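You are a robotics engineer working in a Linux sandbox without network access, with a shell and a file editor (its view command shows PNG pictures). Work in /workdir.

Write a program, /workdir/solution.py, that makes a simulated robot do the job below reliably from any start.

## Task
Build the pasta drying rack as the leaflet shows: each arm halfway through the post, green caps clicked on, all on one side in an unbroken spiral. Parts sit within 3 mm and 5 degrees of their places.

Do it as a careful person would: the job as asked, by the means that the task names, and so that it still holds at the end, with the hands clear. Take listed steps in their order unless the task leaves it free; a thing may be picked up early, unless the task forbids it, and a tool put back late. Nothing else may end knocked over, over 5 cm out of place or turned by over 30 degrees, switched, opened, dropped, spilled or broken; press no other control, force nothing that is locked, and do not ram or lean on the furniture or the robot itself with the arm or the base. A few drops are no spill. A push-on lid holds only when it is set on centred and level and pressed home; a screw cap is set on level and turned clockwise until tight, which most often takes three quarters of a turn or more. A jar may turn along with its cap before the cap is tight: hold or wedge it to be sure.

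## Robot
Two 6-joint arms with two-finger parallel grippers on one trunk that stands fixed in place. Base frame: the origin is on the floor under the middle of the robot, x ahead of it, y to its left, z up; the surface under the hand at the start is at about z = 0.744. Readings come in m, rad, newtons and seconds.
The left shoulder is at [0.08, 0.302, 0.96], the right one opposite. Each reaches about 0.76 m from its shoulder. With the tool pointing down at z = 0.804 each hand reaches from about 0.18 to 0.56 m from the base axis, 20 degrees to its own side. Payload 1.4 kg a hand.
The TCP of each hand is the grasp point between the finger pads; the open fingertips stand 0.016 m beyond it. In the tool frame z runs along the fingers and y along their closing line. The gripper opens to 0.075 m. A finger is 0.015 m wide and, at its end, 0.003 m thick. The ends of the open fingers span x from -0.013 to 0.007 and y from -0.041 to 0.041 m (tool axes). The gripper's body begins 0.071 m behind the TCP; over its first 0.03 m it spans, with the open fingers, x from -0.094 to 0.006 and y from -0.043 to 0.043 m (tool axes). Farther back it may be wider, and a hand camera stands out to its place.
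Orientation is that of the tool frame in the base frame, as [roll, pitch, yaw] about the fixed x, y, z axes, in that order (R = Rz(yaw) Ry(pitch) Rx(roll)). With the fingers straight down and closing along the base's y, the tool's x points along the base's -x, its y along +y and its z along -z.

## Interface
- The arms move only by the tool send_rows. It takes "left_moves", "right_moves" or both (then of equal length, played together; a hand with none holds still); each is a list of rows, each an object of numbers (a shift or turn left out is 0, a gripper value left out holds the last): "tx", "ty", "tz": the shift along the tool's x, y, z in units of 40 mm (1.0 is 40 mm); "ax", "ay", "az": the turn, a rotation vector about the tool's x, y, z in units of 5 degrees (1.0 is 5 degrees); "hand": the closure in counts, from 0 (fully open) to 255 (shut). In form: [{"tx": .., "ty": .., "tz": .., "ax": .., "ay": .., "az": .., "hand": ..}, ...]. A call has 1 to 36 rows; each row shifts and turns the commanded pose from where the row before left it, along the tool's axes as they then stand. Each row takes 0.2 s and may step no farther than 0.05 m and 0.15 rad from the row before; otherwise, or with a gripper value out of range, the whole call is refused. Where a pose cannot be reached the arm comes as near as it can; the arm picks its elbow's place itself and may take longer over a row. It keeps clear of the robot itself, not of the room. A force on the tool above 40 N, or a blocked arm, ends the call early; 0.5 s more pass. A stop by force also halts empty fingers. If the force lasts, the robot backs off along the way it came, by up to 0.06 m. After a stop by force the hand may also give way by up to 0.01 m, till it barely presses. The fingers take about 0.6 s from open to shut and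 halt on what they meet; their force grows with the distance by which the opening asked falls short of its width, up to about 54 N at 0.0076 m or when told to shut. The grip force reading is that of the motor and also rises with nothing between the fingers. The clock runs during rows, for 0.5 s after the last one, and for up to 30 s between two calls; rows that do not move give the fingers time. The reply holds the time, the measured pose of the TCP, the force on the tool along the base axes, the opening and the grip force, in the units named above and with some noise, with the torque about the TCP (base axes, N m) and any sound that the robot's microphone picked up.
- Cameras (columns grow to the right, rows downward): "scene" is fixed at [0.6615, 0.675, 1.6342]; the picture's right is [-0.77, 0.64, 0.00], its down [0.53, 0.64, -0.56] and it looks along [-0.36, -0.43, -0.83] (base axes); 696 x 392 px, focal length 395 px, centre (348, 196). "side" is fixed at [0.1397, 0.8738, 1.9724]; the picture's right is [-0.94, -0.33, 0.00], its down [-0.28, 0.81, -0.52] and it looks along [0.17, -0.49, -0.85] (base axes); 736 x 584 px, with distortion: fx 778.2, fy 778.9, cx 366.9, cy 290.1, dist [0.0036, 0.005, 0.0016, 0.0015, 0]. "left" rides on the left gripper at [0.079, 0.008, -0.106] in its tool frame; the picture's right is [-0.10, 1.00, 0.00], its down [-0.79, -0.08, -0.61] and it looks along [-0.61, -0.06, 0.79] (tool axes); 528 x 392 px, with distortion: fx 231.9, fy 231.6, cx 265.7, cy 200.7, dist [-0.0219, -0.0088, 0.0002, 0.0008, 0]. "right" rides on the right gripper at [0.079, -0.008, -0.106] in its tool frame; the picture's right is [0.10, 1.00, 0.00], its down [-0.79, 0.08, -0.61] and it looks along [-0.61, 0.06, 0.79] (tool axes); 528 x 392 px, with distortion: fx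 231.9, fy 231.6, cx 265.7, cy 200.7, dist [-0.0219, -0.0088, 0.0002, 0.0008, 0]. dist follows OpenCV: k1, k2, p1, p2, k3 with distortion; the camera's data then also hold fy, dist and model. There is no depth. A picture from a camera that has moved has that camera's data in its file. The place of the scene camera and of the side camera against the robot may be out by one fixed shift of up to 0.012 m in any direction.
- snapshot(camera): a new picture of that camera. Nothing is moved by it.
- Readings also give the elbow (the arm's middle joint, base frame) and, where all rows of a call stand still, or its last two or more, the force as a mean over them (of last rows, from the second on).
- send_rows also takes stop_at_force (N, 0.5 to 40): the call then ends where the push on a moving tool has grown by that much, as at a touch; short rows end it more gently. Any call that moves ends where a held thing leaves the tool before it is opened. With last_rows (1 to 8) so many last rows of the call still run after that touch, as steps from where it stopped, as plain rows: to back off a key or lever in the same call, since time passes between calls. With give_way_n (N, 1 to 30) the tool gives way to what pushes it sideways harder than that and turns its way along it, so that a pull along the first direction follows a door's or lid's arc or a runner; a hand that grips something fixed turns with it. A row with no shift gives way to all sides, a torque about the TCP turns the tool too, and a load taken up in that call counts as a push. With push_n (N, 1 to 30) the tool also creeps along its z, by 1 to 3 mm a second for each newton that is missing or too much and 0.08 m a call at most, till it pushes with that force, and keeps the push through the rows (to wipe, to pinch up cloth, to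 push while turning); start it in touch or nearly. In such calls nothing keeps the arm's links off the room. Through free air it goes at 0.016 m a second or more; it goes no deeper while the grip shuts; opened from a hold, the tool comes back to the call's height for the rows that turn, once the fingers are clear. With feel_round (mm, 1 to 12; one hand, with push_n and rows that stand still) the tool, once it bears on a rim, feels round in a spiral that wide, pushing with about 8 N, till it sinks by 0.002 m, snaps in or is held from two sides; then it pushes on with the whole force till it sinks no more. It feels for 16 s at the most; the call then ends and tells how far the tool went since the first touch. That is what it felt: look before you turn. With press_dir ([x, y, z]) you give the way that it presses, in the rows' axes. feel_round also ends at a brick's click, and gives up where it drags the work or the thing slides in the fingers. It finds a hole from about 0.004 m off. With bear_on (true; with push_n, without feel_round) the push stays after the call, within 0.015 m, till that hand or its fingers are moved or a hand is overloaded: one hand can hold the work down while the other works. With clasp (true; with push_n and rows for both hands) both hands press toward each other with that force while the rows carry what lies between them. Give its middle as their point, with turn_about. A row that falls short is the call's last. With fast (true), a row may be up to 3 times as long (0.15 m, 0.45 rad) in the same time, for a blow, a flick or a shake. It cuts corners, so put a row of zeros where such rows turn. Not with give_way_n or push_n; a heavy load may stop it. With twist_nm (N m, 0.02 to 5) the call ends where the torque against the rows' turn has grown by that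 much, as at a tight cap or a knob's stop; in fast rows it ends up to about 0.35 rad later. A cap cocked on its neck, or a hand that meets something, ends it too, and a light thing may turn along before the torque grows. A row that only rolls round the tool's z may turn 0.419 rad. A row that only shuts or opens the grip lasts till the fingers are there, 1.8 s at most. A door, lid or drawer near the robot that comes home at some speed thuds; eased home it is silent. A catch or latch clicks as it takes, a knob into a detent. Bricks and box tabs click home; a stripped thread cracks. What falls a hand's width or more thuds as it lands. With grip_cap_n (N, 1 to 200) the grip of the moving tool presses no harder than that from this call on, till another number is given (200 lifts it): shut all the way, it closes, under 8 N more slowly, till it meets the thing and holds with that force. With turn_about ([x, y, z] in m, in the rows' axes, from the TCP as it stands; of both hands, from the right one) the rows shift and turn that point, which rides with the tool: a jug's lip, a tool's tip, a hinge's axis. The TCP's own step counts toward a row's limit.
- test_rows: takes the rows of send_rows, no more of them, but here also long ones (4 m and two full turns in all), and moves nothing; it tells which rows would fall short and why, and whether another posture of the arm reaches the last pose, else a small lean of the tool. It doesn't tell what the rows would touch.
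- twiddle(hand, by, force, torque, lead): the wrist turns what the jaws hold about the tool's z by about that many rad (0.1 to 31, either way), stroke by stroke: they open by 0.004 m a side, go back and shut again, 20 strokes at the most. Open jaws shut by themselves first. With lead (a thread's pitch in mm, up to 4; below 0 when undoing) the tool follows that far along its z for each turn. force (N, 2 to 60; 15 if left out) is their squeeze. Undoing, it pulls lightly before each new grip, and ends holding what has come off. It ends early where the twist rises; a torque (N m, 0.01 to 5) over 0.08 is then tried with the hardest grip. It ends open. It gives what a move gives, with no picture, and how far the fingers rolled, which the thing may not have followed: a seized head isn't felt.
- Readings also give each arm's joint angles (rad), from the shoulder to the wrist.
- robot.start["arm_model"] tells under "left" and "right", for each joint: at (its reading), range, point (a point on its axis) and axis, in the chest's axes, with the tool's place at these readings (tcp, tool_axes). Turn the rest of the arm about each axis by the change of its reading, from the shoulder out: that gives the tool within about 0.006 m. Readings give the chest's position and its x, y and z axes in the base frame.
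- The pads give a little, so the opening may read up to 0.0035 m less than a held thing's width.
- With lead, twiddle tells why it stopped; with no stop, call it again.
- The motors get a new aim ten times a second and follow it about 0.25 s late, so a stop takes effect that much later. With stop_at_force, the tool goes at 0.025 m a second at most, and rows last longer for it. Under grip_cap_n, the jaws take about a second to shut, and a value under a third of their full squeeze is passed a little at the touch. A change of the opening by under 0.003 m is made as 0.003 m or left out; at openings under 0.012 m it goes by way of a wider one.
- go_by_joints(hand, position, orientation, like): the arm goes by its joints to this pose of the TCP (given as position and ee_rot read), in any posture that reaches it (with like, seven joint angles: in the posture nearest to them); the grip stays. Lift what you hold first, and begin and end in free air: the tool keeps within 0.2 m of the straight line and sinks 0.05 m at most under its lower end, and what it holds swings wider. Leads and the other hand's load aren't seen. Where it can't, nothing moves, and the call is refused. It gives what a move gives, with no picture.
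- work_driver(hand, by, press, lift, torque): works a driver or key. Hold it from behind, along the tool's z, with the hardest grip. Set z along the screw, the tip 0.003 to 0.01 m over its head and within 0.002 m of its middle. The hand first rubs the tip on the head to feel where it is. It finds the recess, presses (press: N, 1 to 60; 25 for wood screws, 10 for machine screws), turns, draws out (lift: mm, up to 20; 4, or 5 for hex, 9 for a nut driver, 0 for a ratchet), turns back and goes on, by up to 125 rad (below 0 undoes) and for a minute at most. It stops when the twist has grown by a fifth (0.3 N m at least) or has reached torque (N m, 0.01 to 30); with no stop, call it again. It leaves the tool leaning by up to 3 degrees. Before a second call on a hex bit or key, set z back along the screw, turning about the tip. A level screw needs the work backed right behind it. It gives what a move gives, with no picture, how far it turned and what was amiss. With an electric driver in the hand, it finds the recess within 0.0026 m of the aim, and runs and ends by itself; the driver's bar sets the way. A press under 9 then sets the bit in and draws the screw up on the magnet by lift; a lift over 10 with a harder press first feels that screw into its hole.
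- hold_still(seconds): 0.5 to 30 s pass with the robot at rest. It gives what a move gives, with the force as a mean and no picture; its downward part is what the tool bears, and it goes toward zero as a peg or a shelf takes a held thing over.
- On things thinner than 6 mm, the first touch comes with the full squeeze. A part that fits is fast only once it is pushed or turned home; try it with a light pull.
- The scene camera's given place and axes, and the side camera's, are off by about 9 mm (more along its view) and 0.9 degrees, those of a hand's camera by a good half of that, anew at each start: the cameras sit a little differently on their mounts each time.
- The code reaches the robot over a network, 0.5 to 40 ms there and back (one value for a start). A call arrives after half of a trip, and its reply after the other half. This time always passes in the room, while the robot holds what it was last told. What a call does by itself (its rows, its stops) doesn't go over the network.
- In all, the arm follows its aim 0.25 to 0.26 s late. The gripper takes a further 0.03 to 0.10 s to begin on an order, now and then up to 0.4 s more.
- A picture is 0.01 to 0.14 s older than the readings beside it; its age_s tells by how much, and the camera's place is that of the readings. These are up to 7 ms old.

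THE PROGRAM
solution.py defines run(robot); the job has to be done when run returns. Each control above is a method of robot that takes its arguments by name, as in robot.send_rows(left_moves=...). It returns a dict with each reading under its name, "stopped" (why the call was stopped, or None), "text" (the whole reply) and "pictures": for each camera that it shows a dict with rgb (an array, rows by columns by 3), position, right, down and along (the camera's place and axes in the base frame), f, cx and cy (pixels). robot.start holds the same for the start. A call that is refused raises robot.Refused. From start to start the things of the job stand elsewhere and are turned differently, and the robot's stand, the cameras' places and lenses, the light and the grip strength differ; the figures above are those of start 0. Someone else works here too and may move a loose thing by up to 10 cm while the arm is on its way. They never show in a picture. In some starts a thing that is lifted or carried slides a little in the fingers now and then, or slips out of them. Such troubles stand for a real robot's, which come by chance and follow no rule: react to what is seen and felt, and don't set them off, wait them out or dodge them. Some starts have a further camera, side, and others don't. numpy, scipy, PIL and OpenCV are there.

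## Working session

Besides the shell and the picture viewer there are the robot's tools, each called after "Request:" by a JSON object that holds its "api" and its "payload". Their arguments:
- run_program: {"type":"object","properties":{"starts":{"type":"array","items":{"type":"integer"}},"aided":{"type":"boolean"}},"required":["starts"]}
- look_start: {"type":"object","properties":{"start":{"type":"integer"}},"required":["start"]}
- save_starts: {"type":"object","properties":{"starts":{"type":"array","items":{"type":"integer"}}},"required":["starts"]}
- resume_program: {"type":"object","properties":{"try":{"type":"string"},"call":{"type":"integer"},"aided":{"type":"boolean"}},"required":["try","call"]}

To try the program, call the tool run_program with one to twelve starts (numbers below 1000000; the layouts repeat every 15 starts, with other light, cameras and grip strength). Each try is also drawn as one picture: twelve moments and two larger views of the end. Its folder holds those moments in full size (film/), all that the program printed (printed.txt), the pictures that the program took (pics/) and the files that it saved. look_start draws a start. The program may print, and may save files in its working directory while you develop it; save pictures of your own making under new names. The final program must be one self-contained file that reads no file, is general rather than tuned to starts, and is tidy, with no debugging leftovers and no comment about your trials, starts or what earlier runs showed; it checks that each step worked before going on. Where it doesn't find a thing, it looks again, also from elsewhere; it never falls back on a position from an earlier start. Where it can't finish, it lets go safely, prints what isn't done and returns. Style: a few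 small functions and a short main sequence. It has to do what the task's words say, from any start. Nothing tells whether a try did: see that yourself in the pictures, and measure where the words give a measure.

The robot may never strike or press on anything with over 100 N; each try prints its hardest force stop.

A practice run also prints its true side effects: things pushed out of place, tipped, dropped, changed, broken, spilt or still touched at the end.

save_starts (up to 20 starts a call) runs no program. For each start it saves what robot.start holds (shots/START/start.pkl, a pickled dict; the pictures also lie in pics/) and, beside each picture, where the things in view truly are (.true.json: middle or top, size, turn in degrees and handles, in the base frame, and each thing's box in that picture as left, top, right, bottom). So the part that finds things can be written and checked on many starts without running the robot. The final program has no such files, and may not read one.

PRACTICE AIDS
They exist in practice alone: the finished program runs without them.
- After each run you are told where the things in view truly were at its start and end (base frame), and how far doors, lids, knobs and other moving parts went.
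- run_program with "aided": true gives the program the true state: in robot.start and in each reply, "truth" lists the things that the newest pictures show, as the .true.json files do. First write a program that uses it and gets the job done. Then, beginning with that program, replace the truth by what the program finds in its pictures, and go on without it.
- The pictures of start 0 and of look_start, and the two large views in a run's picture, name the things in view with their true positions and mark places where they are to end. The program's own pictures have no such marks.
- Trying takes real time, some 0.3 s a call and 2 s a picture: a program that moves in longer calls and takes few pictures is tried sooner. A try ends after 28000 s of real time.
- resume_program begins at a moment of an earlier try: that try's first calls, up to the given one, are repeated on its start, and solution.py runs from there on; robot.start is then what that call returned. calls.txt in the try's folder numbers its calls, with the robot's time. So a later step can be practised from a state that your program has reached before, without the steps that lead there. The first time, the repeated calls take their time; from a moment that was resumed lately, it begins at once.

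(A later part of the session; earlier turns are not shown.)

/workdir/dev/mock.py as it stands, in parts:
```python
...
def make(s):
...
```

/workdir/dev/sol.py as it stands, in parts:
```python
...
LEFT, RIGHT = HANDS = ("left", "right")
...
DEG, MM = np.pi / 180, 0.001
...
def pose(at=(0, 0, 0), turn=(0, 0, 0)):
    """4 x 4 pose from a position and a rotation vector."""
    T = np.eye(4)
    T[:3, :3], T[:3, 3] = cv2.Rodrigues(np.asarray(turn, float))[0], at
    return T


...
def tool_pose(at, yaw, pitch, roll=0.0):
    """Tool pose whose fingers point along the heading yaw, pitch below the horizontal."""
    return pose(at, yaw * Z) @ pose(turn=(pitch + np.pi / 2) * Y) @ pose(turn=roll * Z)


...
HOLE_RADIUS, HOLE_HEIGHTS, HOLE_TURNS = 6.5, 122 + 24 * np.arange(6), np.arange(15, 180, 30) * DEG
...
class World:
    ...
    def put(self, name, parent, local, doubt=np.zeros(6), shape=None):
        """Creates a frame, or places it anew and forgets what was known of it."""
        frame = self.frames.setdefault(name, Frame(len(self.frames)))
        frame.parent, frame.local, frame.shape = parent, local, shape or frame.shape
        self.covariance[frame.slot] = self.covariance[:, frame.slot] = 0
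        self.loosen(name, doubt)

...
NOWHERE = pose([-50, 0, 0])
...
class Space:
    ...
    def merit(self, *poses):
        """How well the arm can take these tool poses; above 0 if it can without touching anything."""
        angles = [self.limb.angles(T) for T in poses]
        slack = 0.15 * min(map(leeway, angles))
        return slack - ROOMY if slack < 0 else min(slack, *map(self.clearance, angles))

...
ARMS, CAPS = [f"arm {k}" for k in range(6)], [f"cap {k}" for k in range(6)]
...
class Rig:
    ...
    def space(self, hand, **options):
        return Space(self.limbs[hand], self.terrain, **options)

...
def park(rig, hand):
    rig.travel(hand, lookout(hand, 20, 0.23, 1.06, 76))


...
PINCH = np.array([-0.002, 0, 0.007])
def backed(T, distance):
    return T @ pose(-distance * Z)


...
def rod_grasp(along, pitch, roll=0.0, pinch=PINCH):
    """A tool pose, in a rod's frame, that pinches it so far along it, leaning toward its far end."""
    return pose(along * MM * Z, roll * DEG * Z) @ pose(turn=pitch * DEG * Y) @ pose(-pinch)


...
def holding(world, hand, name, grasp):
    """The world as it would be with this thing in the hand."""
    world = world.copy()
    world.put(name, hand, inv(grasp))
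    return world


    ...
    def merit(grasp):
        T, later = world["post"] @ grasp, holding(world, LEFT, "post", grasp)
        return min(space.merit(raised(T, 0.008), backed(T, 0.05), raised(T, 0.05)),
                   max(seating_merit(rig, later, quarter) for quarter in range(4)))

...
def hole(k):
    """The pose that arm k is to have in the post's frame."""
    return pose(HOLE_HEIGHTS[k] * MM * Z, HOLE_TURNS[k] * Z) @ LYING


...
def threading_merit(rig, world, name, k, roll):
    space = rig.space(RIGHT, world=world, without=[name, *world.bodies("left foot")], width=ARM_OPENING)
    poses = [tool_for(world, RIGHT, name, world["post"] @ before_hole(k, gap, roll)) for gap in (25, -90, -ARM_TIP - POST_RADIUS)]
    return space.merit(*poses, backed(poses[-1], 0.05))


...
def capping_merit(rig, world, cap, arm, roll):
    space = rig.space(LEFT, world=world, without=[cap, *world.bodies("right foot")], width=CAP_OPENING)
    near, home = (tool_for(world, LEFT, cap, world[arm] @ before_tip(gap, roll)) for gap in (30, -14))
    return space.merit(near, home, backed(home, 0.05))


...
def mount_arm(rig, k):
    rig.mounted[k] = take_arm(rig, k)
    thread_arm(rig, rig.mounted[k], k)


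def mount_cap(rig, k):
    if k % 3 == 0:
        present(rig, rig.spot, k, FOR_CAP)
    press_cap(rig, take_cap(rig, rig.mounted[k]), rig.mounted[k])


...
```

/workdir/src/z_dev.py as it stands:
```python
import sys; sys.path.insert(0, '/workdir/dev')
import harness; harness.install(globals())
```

```bash
cd /workdir && cat dev/harness.py dev/cfg.py dev/build.py dev/mock.py dev/view.py dev/zoom.py dev/calls.py dev/ed.py dev/log.sh dev/t9.py dev/lay.py
```

```text
"""dev logging for real runs: out.txt, shots.pkl (pictures+world before fit), ck_*.pkl checkpoints; cfg.py chooses steps/resume"""
import pickle,sys,os,time,traceback,numpy as np,cv2,copy,runpy
def install(G):
    G=G['run'].__globals__; globals().update({k:v for k,v in G.items() if k[:2]!='__'})
    G['run']=lambda robot:run_dev(G,robot)
def short(n): return ''.join(w[0] if not w[-1].isdigit() else w for w in n.split())
def wstate(w): return {n:(f.parent,f.reading,f.local) for n,f in w.frames.items()},w.covariance.copy()
def wload(w,st):
    for n,v in st[0].items(): f=w.frames[n]; f.parent,f.reading,f.local=v
    w.covariance=np.array(st[1],float); w.known={}
class Spy:
    def __init__(s,robot): s.r=robot; s.start=robot.start; s.n=0; s.truth=robot.start.get('truth'); s.Refused=robot.Refused; s.t=0
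    def __getattr__(s,name):
        def call(**kw):
            r=getattr(s.r,name)(**kw); s.n+=1; s.truth=r.get('truth') or s.truth; s.t=r.get('time_s',s.t)
            if name!='snapshot' and hasattr(s,'rig'): pickle.dump(dict(n=s.n,name=name,kw=kw,r={k:v for k,v in r.items() if k!='pictures'},aim={h:l.aim for h,l in s.rig.limbs.items()}),s.calls); s.calls.flush()
            if name=='snapshot': s.pic=r['pictures'][kw['camera']]; return r
            h=kw.get('hand') or ('left' if 'left_moves' in kw else 'right'); rows=kw.get(h+'_moves',[])
            ex=[l for l in r['text'].split('\n') if l and not l.startswith(('left_','right_','time_s','chest','left joints','right joints'))]
            print(f"    #{s.n} t{s.t:.0f} {name[:4]} {h[0]} n{len(rows)}",*[k for k in kw if k[-5:]!='moves' and name=='send_rows'],np.array(r[h+'_position'])*1e3,'F',r[h+'_ft_force'],'w',r[h+'_grip_width'],*(['!!',ex] if ex else []),*(['STOP',r['stopped']] if r['stopped'] else []))
            return r
        return call
def errors(w,th,names):
    out=[]
    for n in names:
        T=[t for t in th or [] if t['name'].endswith(n.split()[0])]
        if not T: continue
        c=apply(w[n],w.frames[n].shape.centre); t=min(T,key=lambda t:norm(c-t['centre']))
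        if norm(c-t['centre'])<.04 or n in('base','post'): out.append(f"{short(n)}{np.round((c-t['centre'])/MM).astype(int).tolist()}".replace(' ','')+(f"y{t['yaw']:.0f}t{t['tilt']:.0f}" if n in('base','post') else ''))
    return ' '.join(out)
def run_dev(G,robot):
    np.set_printoptions(precision=1,suppress=True,linewidth=200)
    cfg=runpy.run_path('/workdir/dev/cfg.py'); out=sys.stdout; sys.stdout=open('out.txt','w',buffering=1)
    spy=Spy(robot); S=int(os.getcwd().split('start')[-1].split('_')[0]); first=0; cur=[0]; t0=time.time()
    if cfg.get('RESUME'):
        d=os.path.dirname(cfg['RESUME']); st=pickle.load(open(cfg['RESUME'],'rb')); spy.start=pickle.load(open(d+'/start.pkl','rb'))
    pickle.dump(dict(spy.start),open('start.pkl','wb'))
    rig=spy.rig=Rig(spy); spy.calls=open('calls.pkl','wb'); shots=open('shots.pkl','wb'); G['LOG']=print
    if cfg.get('RESUME'):
        wload(rig.world,st['world']); rig.__dict__.update(st['rig']); rig.terrain.__dict__.update(st['terrain']); first=st['step']; spy.n=st['n']
        for h in HANDS: rig.limbs[h].__dict__.update(st[h])
    def checkpoint(rig,tag):
        st=dict(world=wstate(rig.world),rig={k:v for k,v in rig.__dict__.items() if k not in('robot','world','terrain','limbs')},terrain=rig.terrain.__dict__,step=cur[0],n=spy.n)
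        for h in HANDS: st[h]={k:v for k,v in rig.limbs[h].__dict__.items() if k!='world'}
        st['rig']['reply']=dict(rig.reply); pickle.dump(st,open(f'ck_{spy.n}_{tag}.pkl','wb'))
    G['CHECKPOINT']=checkpoint; pic0=Rig.picture; fit0=G['fit']; depth=[0]
    def picture(self,camera):
        p=pic0(self,camera); a,b=wstate(self.world); pickle.dump(dict(n=spy.n,cam=camera,pic=spy.pic,world=(a,b.astype(np.float32)),truth=spy.truth),shots); shots.flush(); return p
    def fit(w,p,names,*a,**k):
        depth[0]+=1
        try: sh=fit0(w,p,names,*a,**k)
        finally: depth[0]-=1
        if w is rig.world and not depth[0]:
            key=[n for n in sh if w.frames[n].parent in HANDS or n in('base','post')]; sh0=sh; sh={n:v for n,v in sh.items() if n in key or v<.5 or w.rides_on(n,'base')}
            print(f'   see#{spy.n}',p.camera[:5],' '.join(f'{short(n)}:{v*100:.0f}' for n,v in sh.items()),'|',errors(w,spy.truth,key)); sh=sh0
        return sh
    Rig.picture=picture; G['fit']=fit
    try:
        if 'experiment' in cfg: cfg['experiment'](G,rig,spy,S); return
        for i,(step,*args) in list(enumerate(STEPS))[first:cfg.get('LAST')]:
            cur[0]=i; print(f'STEP {i} {step.__name__} {args} call {spy.n} t {spy.t:.0f} real {time.time()-t0:.0f}'); checkpoint(rig,f'step{i}')
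            step(rig,*args)
        cur[0]+=1; checkpoint(rig,'end'); print('END',file=out)
    except Exception as e:
        traceback.print_exc(file=sys.stdout); print('FAILED step',cur[0],repr(e)[:150],file=out)
def experiment(G,rig,spy,S):
    globals().update({k:v for k,v in G.items() if k[:2]!='__'}); w=rig.world
    for step,*a in STEPS[:3]: step(rig,*a)
    print('STEP 9 '); l=rig.limbs[LEFT]; park(rig,RIGHT)
    def log(tag):
        rig.picture('scene'); t={t['name'][-4:]:t for t in spy.truth}; P=l.poses(l.q); ax=np.array([T[:3,:3]@a for T,a in zip(P,JOINT_AXIS)])
        J=np.c_[np.array([torques(P,POST_PINCH,f) for f in np.eye(3)]).T,ax]; W=np.linalg.solve(J,(joints(FOOT[LEFT],l.aim)-l.q-l.lead-l.trim)*STIFFNESS)
        print(tag,'hand %.1f z %.0f'%(heading(w[LEFT][:3,2])/DEG,w[LEFT][2,3]/MM),t['base']['centre'],t['base']['yaw'],t['base']['tilt'],t['post']['centre'][2],t['post']['tilt'],'F',W[:3],'M/10',W[3:]*10)
    yaw=heading(w['post'][:3,3]-FOOT[LEFT][:3,3]); pinch=POST_PINCH-.004*Z
    T=lambda a: tool_pose(at,yaw+a*DEG,15*DEG)@pose(-pinch)
    at=apply(w['post'],.095*Z)
    reach_for(rig,LEFT,'post',inv(w['post'])@T(-15),POST_OPENING,spread(1,.3)); shut_on(rig,LEFT,'post',38); log('0'); s=1
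    for F in (2,4,6,6,8,8,10):
        rig.glide(LEFT,T(-8*s),push=TOUCHING); rig.glide(LEFT,T(15*s),push=(pinch,F*Z)); log(F)
        rig.glide(LEFT,T(15*s),push=TOUCHING); s=-s
    log('end'); let_go(rig,LEFT,POST_OPENING)
    if S==3:
        import re
        r=rig.limbs[RIGHT]; q0=np.array([-20,0,-20,0,0,0])*DEG
        rig.travel(RIGHT,r.poses(q0)[-1])
        def first(qs):
            Ts=[r.aim]+[link_poses(FOOT[RIGHT],q)[-1] for q in qs]
            rows=[dict(zip(("tx","ty","tz","ax","ay","az"),(offset(A,B)/np.repeat([.04,5*DEG],3)).tolist())) for A,B in zip(Ts,Ts[1:])]
            o=spy.r.test_rows(right_moves=rows); return o['text']
        out={}
        for j3 in (-85,-75,-65,-55,-40,0,50,70,85):
            for j5 in (-110,-55,0,55,110):
                for sg in (-1,1):
                    a=q0+np.array([0,0,0,j3,0,j5])*DEG
                    out[j3,j5,sg]=first(list(np.linspace(q0,a,11)[1:])+[a+np.eye(6)[4]*sg*x*DEG for x in range(5,90,5)])
        pickle=__import__('pickle'); pickle.dump(out,open('self.pkl','wb'))
import glob,sys
final='final' in sys.argv
F=sorted(glob.glob('/workdir/src/*.py'))
lib='\n\n'.join(open(f).read() for f in F if 'dev' not in f.split('/')[-1])
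open('/workdir/dev/sol.py','w').write(lib)
if final: open('/workdir/solution.py','w').write(''.join(l for l in lib.splitlines(True) if '# DEV' not in l))
elif 'lib' not in sys.argv: open('/workdir/solution.py','w').write("import os; os.environ['OPENBLAS_NUM_THREADS']='1'; "+lib+open('/workdir/src/z_dev.py').read())
"""kinematics-only dry run of the planning on saved starts: python3 mock.py "[starts]" [v]"""
from cal import *
import cal,types,traceback,harness,os
from lay import truth
sol.TRACE=lambda *a:0
class Fake:
    Refused=RuntimeError
    def __init__(s,st):
        s.start=st; s.aim={h:tool_reading(st,h) for h in HANDS}; s.q={h:joints(FOOT[h],s.aim[h]) for h in HANDS}; s.w=dict.fromkeys(HANDS,.075); s.t=0; s.n=0
    def reply(s,text=''):
        r=dict(stopped=None,text=text,time_s=s.t); s.n+=1
        for h in HANDS:
            T=link_poses(FOOT[h],s.q[h])[-1]; r[h+'_position']=T[:3,3]; r[h+'_ee_rot']=Rotation.from_matrix(T[:3,:3]).as_euler('xyz'); r[h+'_grip_width']=s.w[h]; r[h+'_joint angles']=s.q[h]; r[h+'_ft_force']=[0,0,0]
        return r
    def go_by_joints(s,hand,position,orientation,**k): s.aim[hand]=link_poses(FOOT[hand],s.q[hand])[-1]; return s.reply()
    def hold_still(s,seconds): s.t+=seconds; return s.reply()
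    def send_rows(s,**kw):
        for h in HANDS:
            for r in kw.get(h+'_moves',[]):
                v=np.array([r.get(k,0) for k in('tx','ty','tz','ax','ay','az')])*np.repeat([.04,5*DEG],3); assert norm(v[:3])<.05 and norm(v[3:])<.15,v
                s.aim[h]=s.aim[h]@pose(v[:3],v[3:]); a=joints(FOOT[h],s.aim[h]); s.q[h]=np.clip(s.q[h],a-STICTION,a+STICTION); s.t+=.2
                if 'hand' in r: s.w[h]=.075*(1-r['hand']/255)
        s.t+=.5; return s.reply('click' if 'push_n' in kw else '')
def make(s):
    st=pickle.load(open(f'/workdir/shots/{s}/start.pkl','rb')); rig=Rig(Fake(st)); w=rig.world; f=f'/workdir/tmp/mock{s}.pkl'
    if not os.path.exists(f):
        for c in ["scene","side","left","right"]*2: study(rig,Picture(c,st['pictures'][c],rig.casts[c]),AS_LAID_OUT)
        for t in truth(s):
            if t['name']=='drying rack post' and missing(w,['post']): w.put('post','table',pose([*t['centre'][:2],0],(t['yaw']+90)*DEG*Z)@lying_post(33,[90])[0])
            if t['name']=='arm end cap' and min(norm(w[c][:3,3]-t['centre']) for c in CAPS)>.025: w.put(missing(w,CAPS)[0],'table',pose([*t['centre'][:2],.011]))
        rig.terrain.add(w,Picture('scene',st['pictures']['scene'],rig.casts['scene']))
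        pickle.dump((harness.wstate(w),rig.terrain.__dict__),open(f,'wb'))
    a,rig.terrain.__dict__=pickle.load(open(f,'rb')); harness.wload(w,a); return rig
def see(rig,camera,names=None):
    rig.robot.t+=.5; w=rig.world; names=names or w.parts(); o=Outline(w,Picture(camera,rig.robot.start['pictures'][camera]),names)
    w.covariance*=.3; return {n for i,n in enumerate(names) if (o.owners==i).sum()>=6}
def shut(rig,hand,name,th): rig.robot.w[hand]=th*MM; rig.take_in(rig.robot.reply())
send0=Rig.send
def send(rig,hand,rows,**o):
    if 'push_n' in o:
        d=np.array(o['press_dir'])*(.033 if rig.world.frames['post'].parent==hand else .017); rig.glide(hand,rig.world[hand]@pose(d))
    return send0(rig,hand,rows,**o)
if __name__=='__main__':
  for s in eval(sys.argv[1]):
    t=time.time(); rig=make(s); Rig.see=see; Rig.send=send; sol.shut_on=shut; L=[]
    sol.survey=lambda rig,*a,**k:[park(rig,h) for h in HANDS]
    sol.LOG=lambda *a:L.append(a) if 'settle' not in a[0] and 'find' not in a[0] else 0
    try:
        for i,(step,*args) in enumerate(sol.STEPS): L.append(('STEP',i,round(rig.robot.t),round(time.time()-t))); step(rig,*args)
        res='OK'
    except Setback as e: res=f'step {i} {e} @'+'>'.join(f.name for f in traceback.extract_tb(e.__traceback__)[1:])
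    if len(sys.argv)>2: print(' '.join(('\n' if a[0]=='STEP' else '')+' '.join(map(str,a)) for a in L))
    print(s,res,'t',round(rig.robot.t),'calls',rig.robot.n,'cpu',round(time.time()-t),[np.round(np.hstack(a[1:]),3) for a in L if a[0]=='spot'],flush=True)
"""python3 view.py RUN "[call numbers]" cols scale [fit|raw|pre] [crop]: overlays of the program's pictures -> tmp/a.png"""
from cal import *
import cal,harness,glob
def shots(run):
    d=glob.glob(f'/workdir/runs/{run}')[0]; f=open(d+'/shots.pkl','rb'); out={}
    while True:
        try: e=pickle.load(f); out[e['n']]=e
        except Exception: break
    return pickle.load(open(d+'/start.pkl','rb')),out
class Dummy:
    def __init__(s,st): s.start=st
def rig_at(st,e):
    rig=Rig(Dummy(st)); harness.wload(rig.world,e['world']); return rig,Picture(e['cam'],e['pic'],rig.casts[e['cam']])
if __name__=='__main__':
    ims=[]; mode=sys.argv[5] if len(sys.argv)>5 else 'fit'; sc=float(sys.argv[4]); crop=eval(sys.argv[6]) if len(sys.argv)>6 else None
    for run,idx in zip(sys.argv[1].split(','),sys.argv[2].split(';')):
      st,S=shots(run)
      for n in eval(idx):
        rig,p=rig_at(st,S[n]); w=rig.world
        if mode=='pre': dots(p,Outline(w,p,w.parts()).pixels,(0,255,255))
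        if mode=='fit': fit(w,p,[k for k in w.parts()],0.0)
        im=canvas(p)
        if crop: im=im[crop[1]*3:crop[3]*3,crop[0]*3:crop[2]*3]
        im=cv2.resize(im,None,fx=sc/3,fy=sc/3,interpolation=cv2.INTER_AREA); cv2.putText(im,f'{run[-8:]} #{n} {S[n]["cam"]}',(3,14),0,.5,(0,255,255),1); ims.append(im)
    sheet(ims,int(sys.argv[3]))
def hit(w,p,name,px,z):
    T=inv(w[name])@w[p.camera]; xy=cv2.undistortPoints(np.array([[px]],float),np.array([[p.focal[0],0,p.centre[0]],[0,p.focal[1],p.centre[1]],[0,0,1]]),np.array(p.distortion,float))[0,0]
    d=T[:3,:3]@np.r_[xy,1]; return (T[:3,3]+d*(z*MM-T[2,3])/d[2])/MM
"""zoom.py RUNS "[n..];[n..]" cols name "point(mm)" halfwidth_px [pre|raw|fit]"""
from view import *
ims=[]; R=int(sys.argv[6]); mode=sys.argv[7] if len(sys.argv)>7 else 'raw'; K=max(2,round(200/R)); cal.SC=K
for run,idx in zip(sys.argv[1].split(','),sys.argv[2].split(';')):
    st,S=shots(run)
    for n in eval(idx):
        rig,p=rig_at(st,S[n]); w=rig.world; name=sys.argv[4]
        if name in HANDS: name=w.parts(name)[0]
        if mode=='pre': dots(p,Outline(w,p,w.parts()).pixels,(0,255,255))
        if mode=='fit': fit(w,p,w.parts(),0.)
        c=p.project(apply(inv(w[p.camera])@w[name],[np.array(eval(sys.argv[5]))*MM]))[0]
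        im=cv2.getRectSubPix(canvas(p),(2*R*K,2*R*K),tuple((c+.5)*K)); im=np.uint8(np.clip(im*(230/np.percentile(im,97)),0,255))
        if w[p.camera][2,1]>0: im=im[::-1,::-1].copy()
        cv2.putText(im,f'{run[-8:]} #{n} {S[n]["cam"]}',(3,14),0,.5,(0,255,255),1); ims.append(im)
sheet(ims,int(sys.argv[3]))
from cal import *
def calls(run):
    f=open(f'/workdir/runs/{run}/calls.pkl','rb'); out=[]
    while True:
        try: out.append(pickle.load(f))
        except Exception: return out
def tau(c,h):
    q=joints(FOOT[h],tool_reading(c['r'],h)); *L,T=link_poses(FOOT[h],q); F=np.array(c['r'][h+'_ft_force']); M=np.array(c['r'][h+'_torque'])
    return np.array([(A[:3,:3]@a)@(np.cross(T[:3,3]-A[:3,3],F)+M) for A,a in zip(L,JOINT_AXIS)]),q-joints(FOOT[h],c['aim'][h]),F
import glob
def _p(p): return glob.glob(f'/workdir/src/{p}_*.py')[0] if len(p)==1 else p
def sub(p,a,b,n=1):
    p=_p(p); s=open(p).read(); assert a in s,(p,a); open(p,'w').write(s.replace(a,b) if n==0 else s.replace(a,b,n))
def cut(p,a,b,new):
    p=_p(p); s=open(p).read(); i=s.index(a); j=s.index(b,i) if b else len(s); open(p,'w').write(s[:i]+new+s[j:])
#!/bin/bash
# log.sh RUN FROMSTEP [all]
f=/workdir/runs/$1/out.txt
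if [ "$3" = all ]; then sed -n "/STEP $2 /,\$p" $f | grep -v '^  File\|^    [a-z]\|\^\^' | cut -c1-230
else sed -n "/STEP $2 /,\$p" $f | grep -v '^  File\|^    [a-z]\|\^\^\|settle' | awk '!/^    #/ || /!!|STOP/' | cut -c1-230; fi
from mock import *
rig=make(30); w=rig.world; park(rig,LEFT); park(rig,RIGHT); w.put('arm rest','table',NOWHERE); rig.terrain.height*=0
for c in CAPS: w.put(c,'table',NOWHERE)
w.put('post','base',pose()); TH=range(45,151,15); print(list(TH))
for spot in eval(sys.argv[1]):
  for k in (2,5):
    A=[];B=[]
    for th in TH:
        w.put('base','table',pose([*spot,.036],(th*DEG-HOLE_TURNS[k])*Z))
        for j in range(6): w.put(ARMS[j],*(('post',hole(j)) if j<k else ('table',NOWHERE)))
        A.append(max((round(min(threading_merit(rig,holding(w,RIGHT,ARMS[k],rod_grasp(s,p)),ARMS[k],k,r),.03)/MM),s,p,r) for s in(-100,-129) for p in(45,60,75) for r in range(-90,41,15)))
        w.put(ARMS[k],'post',hole(k))
        B.append([max(round(capping_merit(rig,holding(w,LEFT,'cap 0',tool_pose((0,0,0),0,p*DEG)@pose(-PINCH)),'cap 0',ARMS[k],r)/MM) for r in range(0,360,20)) for p in(80,60,40)])
    print(spot,k,' '.join(f'{a[0]}({a[2]},{a[3]})' for a in A),' cap',' '.join('/'.join(str(max(x,-1)) for x in b) for b in B))
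import json,glob,pickle,numpy as np
def truth(s):
    th={}
    for f in glob.glob(f'/workdir/shots/{s}/pics/*.true.json'):
        for t in json.load(open(f))['things']: th[(t['name'],tuple(t['centre']))]=t
    return list(th.values())
if __name__=='__main__':
  S=sorted((int(d.split('/')[-1]) for d in glob.glob('/workdir/shots/*')),key=lambda s:(s%15,s))
  for s in S:
    th=truth(s); g=lambda n:[t for t in th if t['name'].endswith(n)]
    f=lambda t:f"({t[0]['centre'][0]:.2f},{t[0]['centre'][1]:5.2f}|{t[0]['yaw']:4.0f})" if t else '   -   '
    st=pickle.load(open(f'/workdir/shots/{s}/start.pkl','rb'))
    c=np.array([t['centre'] for t in g('cap')])
    print(f"{s:2d} z{g('base')[0]['foot_top_z'][0]:.3f} B{f(g('base'))} P{f(g('post'))} D{f(g('dowel rest'))} n{len(c)} cx {c[:,0].min():.2f}-{c[:,0].max():.2f} cy {c[:,1].min():.2f}-{c[:,1].max():.2f} L{np.round(st['left_position'],2)} R{np.round(st['right_position'],2)} {'side' in st['pictures']}")
```

View /workdir/start0/pics/000_side.png

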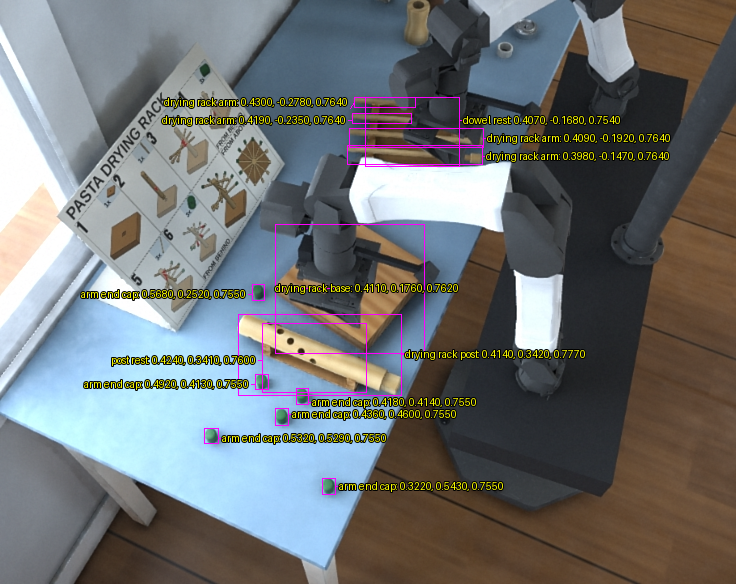

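```bash
cd /workdir && cat > dev/cfg.py <<'E'
RESUME='/workdir/runs/016_start1/ck_47_step4.pkl'
def experiment(G,rig,spy,S):
    globals().update({k:v for k,v in G.items() if k[:2]!='__'}); w=rig.world
    print('STEP 1 '); mount_arm(rig,2); G['CHECKPOINT'](rig,'arm2')
    print('STEP 2 '); mount_cap(rig,2)
E
python3 dev/build.py; sed -n 45,50p runs/016_start1/calls.txt | cut -c1-150
```

```text
45 65.9 s send_rows
46 67.6 s send_rows
47 67.6 s snapshot
48 69.1 s send_rows
49 73.4 s send_rows
50 73.4 s snapshot
```

Request:
{"api": "resume_program", "payload": {"try": "016_start1", "call": 47, "aided": true}}

```text
start 1: the program ran to its end; ended at 171 s after 85 calls; force stops 0; side effects: none; picture: runs/019_start1/film.png
truly, at the start (base frame, m): drying rack base middle [0.481, -0.048, 0.758], turned -155.0 degrees; drying rack post middle [0.406, 0.14, 0.773], turned -87.0 degrees; drying rack arm middle [0.535, -0.258, 0.76], turned -105.0 degrees; drying rack arm middle [0.524, -0.302, 0.76], turned -105.0 degrees; drying rack arm middle [0.513, -0.345, 0.76], turned -105.0 degrees; drying rack arm middle [0.501, -0.389, 0.76], turned -105.0 degrees; drying rack arm middle [0.49, -0.432, 0.76], turned -105.0 degrees; drying rack arm middle [0.479, -0.475, 0.76], turned -105.0 degrees; arm end cap middle [0.403, 0.265, 0.751], turned -6.0 degrees; arm end cap middle [0.552, 0.29, 0.751], turned -41.0 degrees; arm end cap middle [0.624, 0.331, 0.751], turned -95.0 degrees; arm end cap middle [0.278, 0.054, 0.751], turned -65.0 degrees; arm end cap middle [0.486, 0.299, 0.751], turned 74.0 degrees; arm end cap middle [0.593, 0.21, 0.751], turned -97.0 degrees; post rest middle [0.415, 0.14, 0.756], turned -87.0 degrees; dowel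 rest middle [0.511, -0.368, 0.75], turned -105.0 degrees
truly, at the end (base frame, m): drying rack base middle [0.48, -0.046, 0.758], turned -154.0 degrees; drying rack post middle [0.481, -0.045, 0.896], turned -154.0 degrees; drying rack arm middle [0.481, -0.049, 0.945], turned 10.0 degrees; drying rack arm middle [0.524, -0.302, 0.76], turned -105.0 degrees; drying rack arm middle [0.513, -0.345, 0.76], turned -105.0 degrees; drying rack arm middle [0.501, -0.389, 0.76], turned -105.0 degrees; drying rack arm middle [0.49, -0.432, 0.76], turned -105.0 degrees; drying rack arm middle [0.479, -0.475, 0.76], turned -105.0 degrees; arm end cap middle [0.403, 0.265, 0.751], turned -6.0 degrees; arm end cap middle [0.552, 0.29, 0.751], turned -41.0 degrees; arm end cap middle [0.624, 0.331, 0.751], turned -95.0 degrees; arm end cap middle [0.278, 0.054, 0.751], turned -65.0 degrees; arm end cap middle [0.457, 0.082, 0.945], turned -52.0 degrees; arm end cap middle [0.593, 0.21, 0.751], turned -97.0 degrees; post rest middle [0.415, 0.14, 0.756], turned -87.0 degrees; drying rack leaflet middle [0.763, -0.017, 0.873], turned -86.0 degrees
```

```bash
cd /workdir; dev/log.sh 019_start1 1
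```

```text
STEP 1 
  best take an arm (16, 0)
   see#50 right b:89 p:89 | b[0,-5,-1]y-154t0 p[-1,-5,1]y-154t0
   see#52 right b:92 p:96 | b[0,-5,-1]y-154t0 p[-1,-5,1]y-154t0
  best thread an arm (30, 0)
   see#57 right b:90 a0:80 | b[0,-5,0]y-154t0 a0[-1,-5,1]
   see#59 left  p:81 a0:97 | p[0,-5,2]y-154t0 a0[-1,-5,0]
   see#62 left  p:72 a0:94 | p[0,-5,2]y-154t0 a0[-1,-6,1]
   see#65 left  p:85 a0:94 | p[0,-5,2]y-154t0 a0[-1,-5,0]
   dab [ 0.  -0.9 -2.7] [ 1.9 -0.9  1.5] [-9.1  0.9 12.4 -0.  -2.1 -0. ]
thread -15 [-0.3  0.3  0.6 -0.  -0.2  0. ] [1.6, 0.1, -0.8]
   see#71 left  p:88 a0:95 | p[0,-4,2]y-154t0 a0[0,-5,0]
thread -30 [ 0.1  0.2  0.  -0.1 -0.2  0.1] [2.6, -1.0, -1.4]
   see#73 left  p:87 a0:97 | p[0,-5,2]y-154t0 a0[1,-4,0]
thread -45 [ 0.2  0.3 -1.3 -0.2  0.3  0.2] [-0.7, 0.4, 0.6]
   see#75 left  p:86 a0:96 | p[1,-5,1]y-154t0 a0[1,-5,1]
thread -70 [-0.2 -0.6 -0.9 -0.1  0.  -0.1] [1.3, 1.0, 2.5]
   see#77 left  p:88 a0:98 | p[1,-5,1]y-154t0 a0[1,-4,0]
thread -100 [ 0.7 -0.6 -0.4 -0.2  0.2 -0.1] [1.6, -1.6, 1.9]
   see#79 left  p:87 a0:99 | p[1,-5,1]y-154t0 a0[1,-5,0]
thread -130 [ 0.8  0.7 -1.2 -0.4  0.2 -0. ] [1.2, 0.0, -0.8]
   see#81 left  p:89 a0:99 | p[0,-5,1]y-154t0 a0[1,-4,0]
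thread -151 [-0.5 -0.1 -1.2 -0.2 -0.2 -0.1] [0.7, 0.0, 0.5]
   see#83 left  p:86 a0:98 | p[1,-5,1]y-154t0 a0[2,-4,0]
   see#86 left  p:89 a0:97 | p[1,-5,1]y-154t0
arm [ 0.   0.  -1.   0.  -1.4 -0. ]
STEP 2 
  best take a cap (15, 0)
   see#90 left  b:65 | b[-1,-5,0]y-154t0
   see#92 left  b:71 | b[-1,-5,0]y-154t0
  best put a cap on (16, 0)
  best hold an arm (11, 1)
   see#99 right b:99 p:88 a0:84 | b[-2,-4,0]y-154t0 p[-1,-5,1]y-154t0
   see#101 right b:100 p:96 a0:78 | b[-2,-5,-1]y-154t0 p[0,-5,1]y-154t0
   see#104 left  b:100 p:91 c0:62 a0:94 | b[-2,-5,-1]y-154t0 p[-1,-6,1]y-154t0 c0[-2,-4,0]
   see#106 left  b:100 p:92 c0:62 a0:94 | b[-2,-5,-1]y-154t0 p[-1,-6,1]y-154t0 c0[-2,-4,0]
   see#108 left  b:100 p:91 c0:60 a0:90 | b[-1,-5,-1]y-154t0 p[-1,-6,1]y-155t0 c0[-1,-5,0]
   dab [-0.1 -0.3 -4.4] [-1.3  0.6  2.3] [ 0.5  1.3  4.7  0.2 -0.3  0.1]
squeeze 4 [ -2.5   2.3 144.    0.5   0.5 -75.2] [-0.6, 2.2, -0.1] [2.7, -4.3, 1.0]
squeeze 8 [  0.4   1.7 143.    0.3   0.1 -74.9] [0.0, 3.9, -1.1] [1.0, -6.4, 1.1]
squeeze 12 [  3.4   4.  138.9   0.9  -0.  -74.4] [-0.5, 4.9, -1.5] [0.3, -10.2, 0.8]
squeeze 16 [  2.9   5.2 138.1   1.1   0.2 -74.5] [0.0, 7.0, -2.4] [0.3, -12.3, 1.0]
squeeze 20 [  3.    5.6 137.4   1.2   0.2 -74.5] [-0.2, 10.2, -1.8] [4.4, -14.5, 2.0]
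    #122 t157 send l n3 [433.6  86.4 961.7] F [-0.9, 13.5, -2.3] w 0.0187 !! ['heard: snap']
squeeze 25 [  3.    7.2 136.5   1.4   0.5 -74.3] [-0.9, 13.5, -2.3] [0.9, -19.8, -1.1]
squeeze 30 [  2.9   8.1 135.5   1.6   0.8 -74.1] [-3.5, 19.0, -0.9] [3.6, -24.2, 0.0]
   see#131 left  b:100 p:92 c0:87 a0:90 | b[0,-5,-1]y-154t0 p[-1,-7,1]y-154t0
cap [  0.    0.  130.1   0.    0.    0. ]
```

View /workdir/runs/019_start1/film.png

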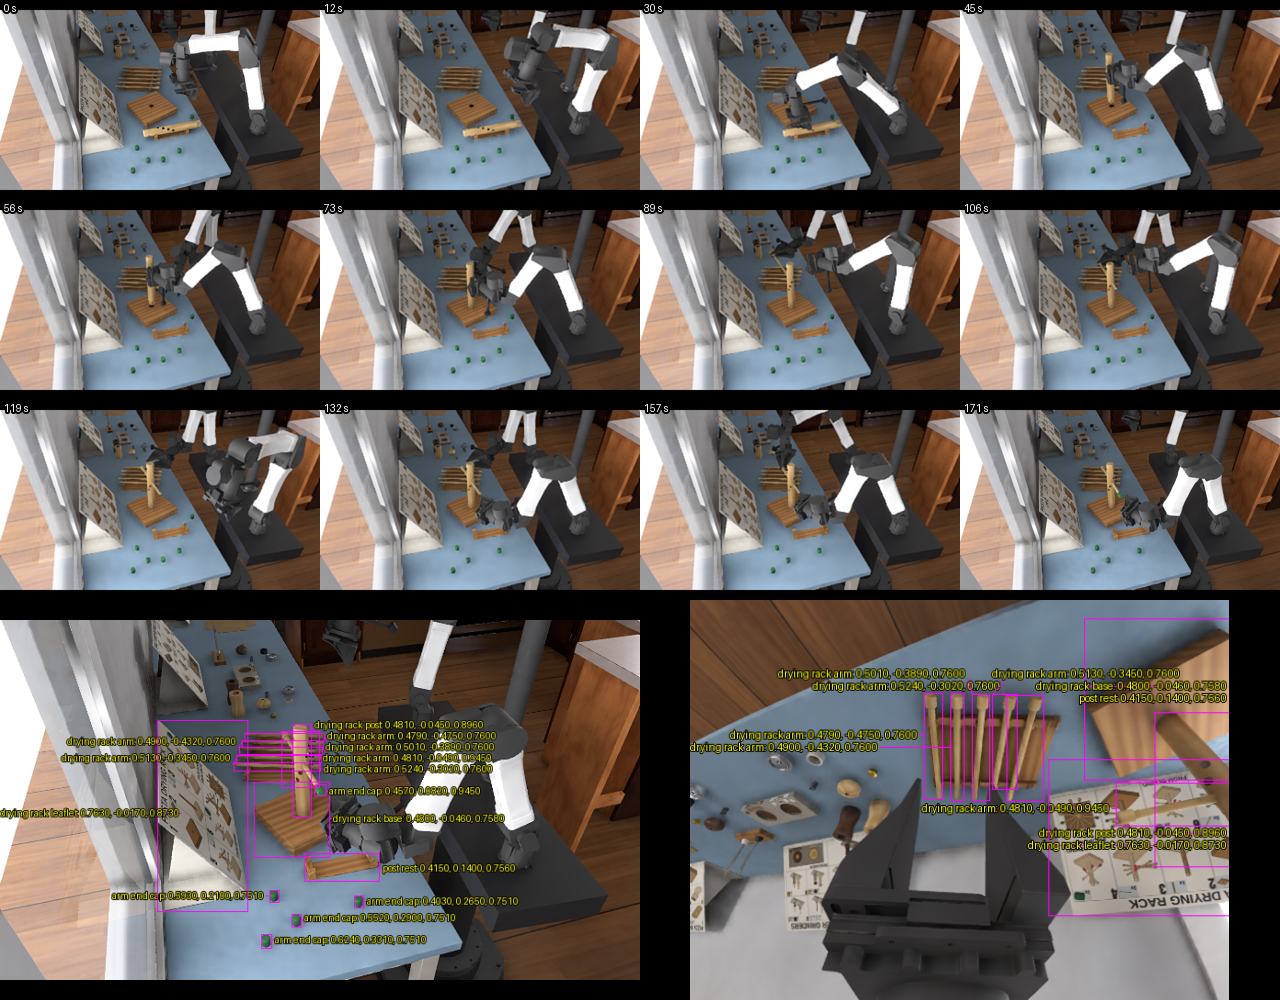

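```bash
cd /workdir/dev && python3 view.py 019_start1 "[92,101,108,113,123,131]" 3 0.85 raw; sed -n '/STEP 2/,$p' ../runs/019_start1/out.txt | grep '^    #' | sed -n 14,36p
```

```text
    #107 t146 send l n3 [440.   88.7 964.8] F [-2.5, 0.9, 2.5] w 0.0187
    #109 t147 send l n1 [440.7  90.9 965.1] F [1.0, -1.4, 2.4] w 0.0187
    #110 t148 send l n1 [438.3  97.6 964.5] F [3.9, -0.9, -3.7] w 0.0187
    #111 t150 send l n7 [439.4 100.2 963.4] F [0.8, -0.5, -0.5] w 0.0187
    #112 t151 send l n3 [436.9  94.5 967.1] F [-0.6, 2.2, -0.1] w 0.0187
    #114 t152 send l n3 [437.6  93.7 964.3] F [0.0, 3.9, -1.1] w 0.0187
    #116 t153 send l n3 [436.3  89.3 961.4] F [-0.5, 4.9, -1.5] w 0.0187
    #118 t154 send l n3 [435.2  88.3 961.9] F [0.0, 7.0, -2.4] w 0.0187
    #120 t155 send l n3 [435.   87.6 961.8] F [-0.2, 10.2, -1.8] w 0.0187
    #122 t157 send l n3 [433.6  86.4 961.7] F [-0.9, 13.5, -2.3] w 0.0187 !! ['heard: snap']
    #124 t158 send l n3 [432.9  85.3 961.8] F [-3.5, 19.0, -0.9] w 0.0187
    #126 t160 send l n11 [436.6  93.4 961. ] F [2.5, -5.1, -1.7] w 0.0187
    #127 t162 send l n2 [440.3 100.1 961.4] F [1.7, -0.2, -1.9] w 0.0439
    #128 t163 send l n6 [414.7 143.  965.9] F [1.8, 0.0, -2.1] w 0.0439
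    #129 t164 send r n2 [ 505.9 -171.8  943.8] F [0.0, 0.3, -0.5] w 0.0439
    #130 t166 send r n6 [ 501.9 -202.9  980.7] F [-2.3, 1.4, -2.5] w 0.0439
    #132 t171 send r n20 [ 278.3 -371.8 1061.2] F [1.5, -0.2, 0.7] w 0.0439
```

View /workdir/tmp/a.png

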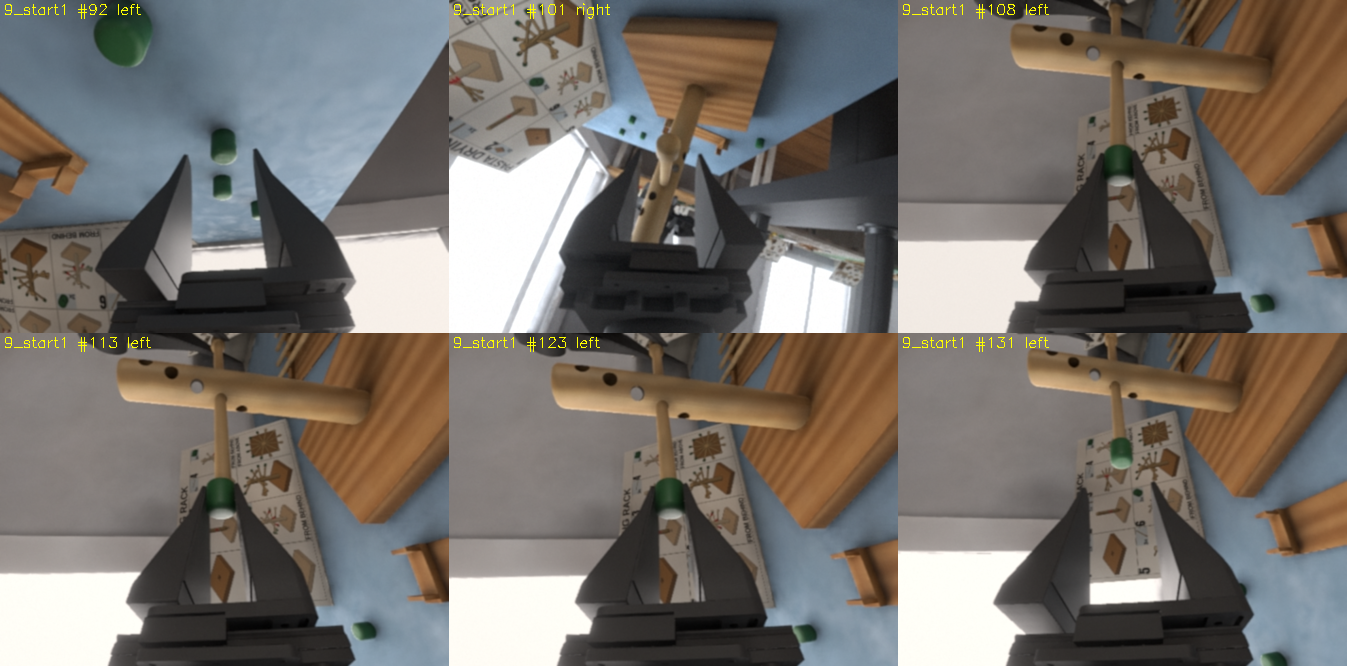

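```bash
cd /workdir/dev && rm -f ../tmp/mock*.pkl && cat > t9.py <<'E'
from mock import *
rig=make(30); w=rig.world; park(rig,LEFT); park(rig,RIGHT); w.put('arm rest','table',NOWHERE); rig.terrain.height*=0
for c in CAPS: w.put(c,'table',NOWHERE)
w.put('post','base',pose()); TH=range(0,181,15); print(list(TH))
for spot in eval(sys.argv[1]):
  for k in (0,5):
    A=[];B=[];C=[]
    for th in TH:
        w.put('base','table',pose([*spot,.036],(th*DEG-HOLE_TURNS[k])*Z))
        for j in range(6): w.put(ARMS[j],*(('post',hole(j)) if j<k else ('table',NOWHERE)))
        A.append(max((round(min(threading_merit(rig,holding(w,RIGHT,ARMS[k],rod_grasp(-129,p,0,PINCH/2)),ARMS[k],k,r),.03)/MM),p,r) for p in(40,55,70,85) for r in range(-105,106,15)))
        for j in range(k//3*3+3): w.put(ARMS[j],'post',hole(j))
        B.append([max(round(capping_merit(rig,holding(w,LEFT,'cap 0',tool_pose((0,0,0),0,p*DEG)@pose(-PINCH)),'cap 0',ARMS[k],r)/MM) for r in range(0,360,20)) for p in(115,100,80,60,40)])
        sp=rig.space(RIGHT,width=.044)
        C.append(max(round(sp.merit(T,backed(T,.05))/MM) for p in(25,40,55,70,85) for r in range(-105,106,15) for T in [w[ARMS[k]]@rod_grasp(-129,p,r,PINCH/2)]))
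    print(spot,k,' '.join(f'{a[0]}({a[1]},{a[2]})' for a in A),'\n   cap',' '.join(f'{t}:'+'/'.join(str(x) if x>0 else '-' for x in b) for t,b in zip(TH,B)),'\n   hold',C)
E
(python3 t9.py "[(.46,.02),(.42,.1)]" > ../tmp/o1 & python3 t9.py "[(.5,-.05),(.55,.05)]" > ../tmp/o2; wait; cat ../tmp/o1 ../tmp/o2)
```

```text
[0, 15, 30, 45, 60, 75, 90, 105, 120, 135, 150, 165, 180]
(0.46, 0.02) 0 3(85,30) 11(85,60) 18(85,-15) 30(70,45) 30(70,15) 30(70,0) 30(70,0) 30(85,-75) 30(85,-75) 18(85,-75) 28(70,-90) -68(85,-90) -68(85,-90) 
   cap 0:-/-/-/-/- 15:-/-/-/-/- 30:-/-/-/-/- 45:-/-/-/-/10 60:-/-/-/-/16 75:-/-/-/16/16 90:16/-/14/16/16 105:16/16/16/16/16 120:16/16/-/-/- 135:16/7/-/-/- 150:14/-/-/-/- 165:-/5/-/-/- 180:-/-/-/-/- 
   hold [12, 12, 12, 12, 12, 12, 12, 12, 12, 12, 12, 12, 12]
(0.46, 0.02) 5 30(85,75) 30(85,60) 30(70,30) 30(70,-15) 30(70,-15) 30(70,-15) 30(70,-15) 24(85,-30) 5(85,-45) -4(55,-90) -10(85,-90) -68(85,-90) -68(85,-90) 
   cap 0:-/-/-/-/- 15:-/-/-/-/- 30:-/-/-/-/- 45:-/-/-/-/- 60:-/-/-/-/16 75:-/-/-/16/16 90:16/-/3/16/16 105:16/16/16/16/16 120:16/16/16/16/14 135:16/16/-/-/15 150:16/16/-/15/- 165:16/16/16/4/11 180:16/16/15/16/16 
   hold [12, 12, 12, 12, 12, 12, 12, 12, 12, 11, -8, -8, -8]
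(0.42, 0.1) 0 -27(70,0) -18(85,45) 1(85,60) 21(85,30) 30(70,30) 30(70,15) 30(70,0) 30(70,-15) 30(85,-75) 30(85,-75) 27(70,-90) -68(85,-75) -68(85,-90) 
   cap 0:-/-/-/-/- 15:-/-/-/-/- 30:-/-/-/-/- 45:-/-/-/-/- 60:-/-/-/-/16 75:-/-/-/16/16 90:-/-/-/16/16 105:16/-/16/16/16 120:16/16/5/16/16 135:16/3/-/-/- 150:-/-/-/-/- 165:-/-/-/-/- 180:-/-/-/-/- 
   hold [12, 12, 12, 12, 12, 12, 12, 12, 12, 12, 12, 12, 12]
(0.42, 0.1) 5 3(70,15) 30(85,90) 30(85,60) 30(55,-15) 30(70,-15) 30(70,-15) 30(70,-15) 27(70,-30) 24(85,-30) 2(85,-60) -4(55,-90) -55(85,-90) -68(85,-90) 
   cap 0:-/-/-/-/- 15:-/-/-/-/- 30:-/-/-/-/- 45:-/-/-/-/- 60:-/-/-/-/16 75:-/-/-/-/16 90:-/-/-/16/16 105:16/-/4/16/16 120:16/16/16/16/16 135:16/16/-/1/- 150:-/12/-/-/- 165:16/16/-/-/- 180:16/16/7/16/16 
   hold [12, 12, 12, 12, 12, 12, 12, 12, 12, 12, 0, -8, -8]
[0, 15, 30, 45, 60, 75, 90, 105, 120, 135, 150, 165, 180]
(0.5, -0.05) 0 24(70,15) 25(70,-15) 21(85,-30) 30(70,30) 30(70,15) 30(70,0) 30(85,-75) 30(85,-75) 24(85,-75) 21(70,-90) 30(85,-90) -68(85,-90) -135(85,45) 
   cap 0:-/-/-/-/- 15:-/-/-/-/- 30:-/-/-/-/- 45:-/-/-/-/- 60:-/-/-/-/16 75:16/-/-/16/16 90:16/16/15/16/16 105:16/16/16/16/16 120:16/16/-/11/- 135:16/16/-/-/- 150:16/16/-/-/- 165:16/16/-/-/- 180:16/16/-/-/16 
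   hold [12, 12, 12, 12, 12, 12, 12, 12, 12, 12, 12, 12, -119]
(0.5, -0.05) 5 30(85,75) 30(55,-15) 29(70,0) 30(70,-15) 30(70,-15) 30(70,-15) 27(70,-30) 15(85,-45) -4(55,-90) -10(85,-75) -10(85,-90) -68(85,-90) -109(85,-105) 
   cap 0:-/-/-/-/- 15:-/-/-/-/- 30:-/-/-/-/- 45:-/-/-/-/- 60:-/-/-/-/16 75:16/-/-/16/16 90:16/16/15/16/16 105:16/16/16/16/16 120:16/16/16/16/16 135:16/16/16/16/16 150:16/16/16/16/12 165:16/16/16/16/16 180:16/16/16/16/16 
   hold [12, 12, 12, 12, 12, 12, 12, 12, 12, -4, -8, -8, -109]
(0.55, 0.05) 0 30(70,0) 30(70,15) 30(70,75) 30(70,30) 30(85,-75) 30(85,-75) 30(85,-75) 30(85,-75) 30(85,-75) 30(85,-90) -68(85,-75) -68(85,-90) -68(85,-90) 
   cap 0:-/-/-/-/- 15:-/-/-/-/- 30:-/-/-/-/- 45:-/-/-/-/- 60:-/-/-/-/16 75:-/-/-/6/16 90:16/-/-/16/16 105:16/16/16/16/16 120:16/16/16/16/16 135:16/16/-/-/- 150:16/16/-/-/- 165:16/16/-/-/- 180:16/16/-/-/1 
   hold [12, 12, 12, 12, 12, 12, 12, 12, 12, 12, 12, 12, -68]
(0.55, 0.05) 5 30(85,90) 30(85,75) 30(70,75) 30(55,45) 30(55,-15) 30(55,-15) 30(40,-30) 18(70,-45) 8(85,-45) -8(85,-105) -68(85,-75) -68(85,-90) -68(85,-90) 
   cap 0:-/-/-/-/- 15:-/-/-/-/- 30:-/-/-/-/- 45:-/-/-/-/- 60:-/-/-/-/16 75:-/-/-/6/16 90:16/-/-/16/16 105:16/16/16/16/16 120:16/16/16/16/16 135:16/16/16/16/16 150:16/16/16/16/- 165:16/16/16/16/16 180:16/16/16/16/16 
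   hold [12, 12, 12, 12, 12, 12, 12, 12, 12, 9, -4, -8, -68]
```

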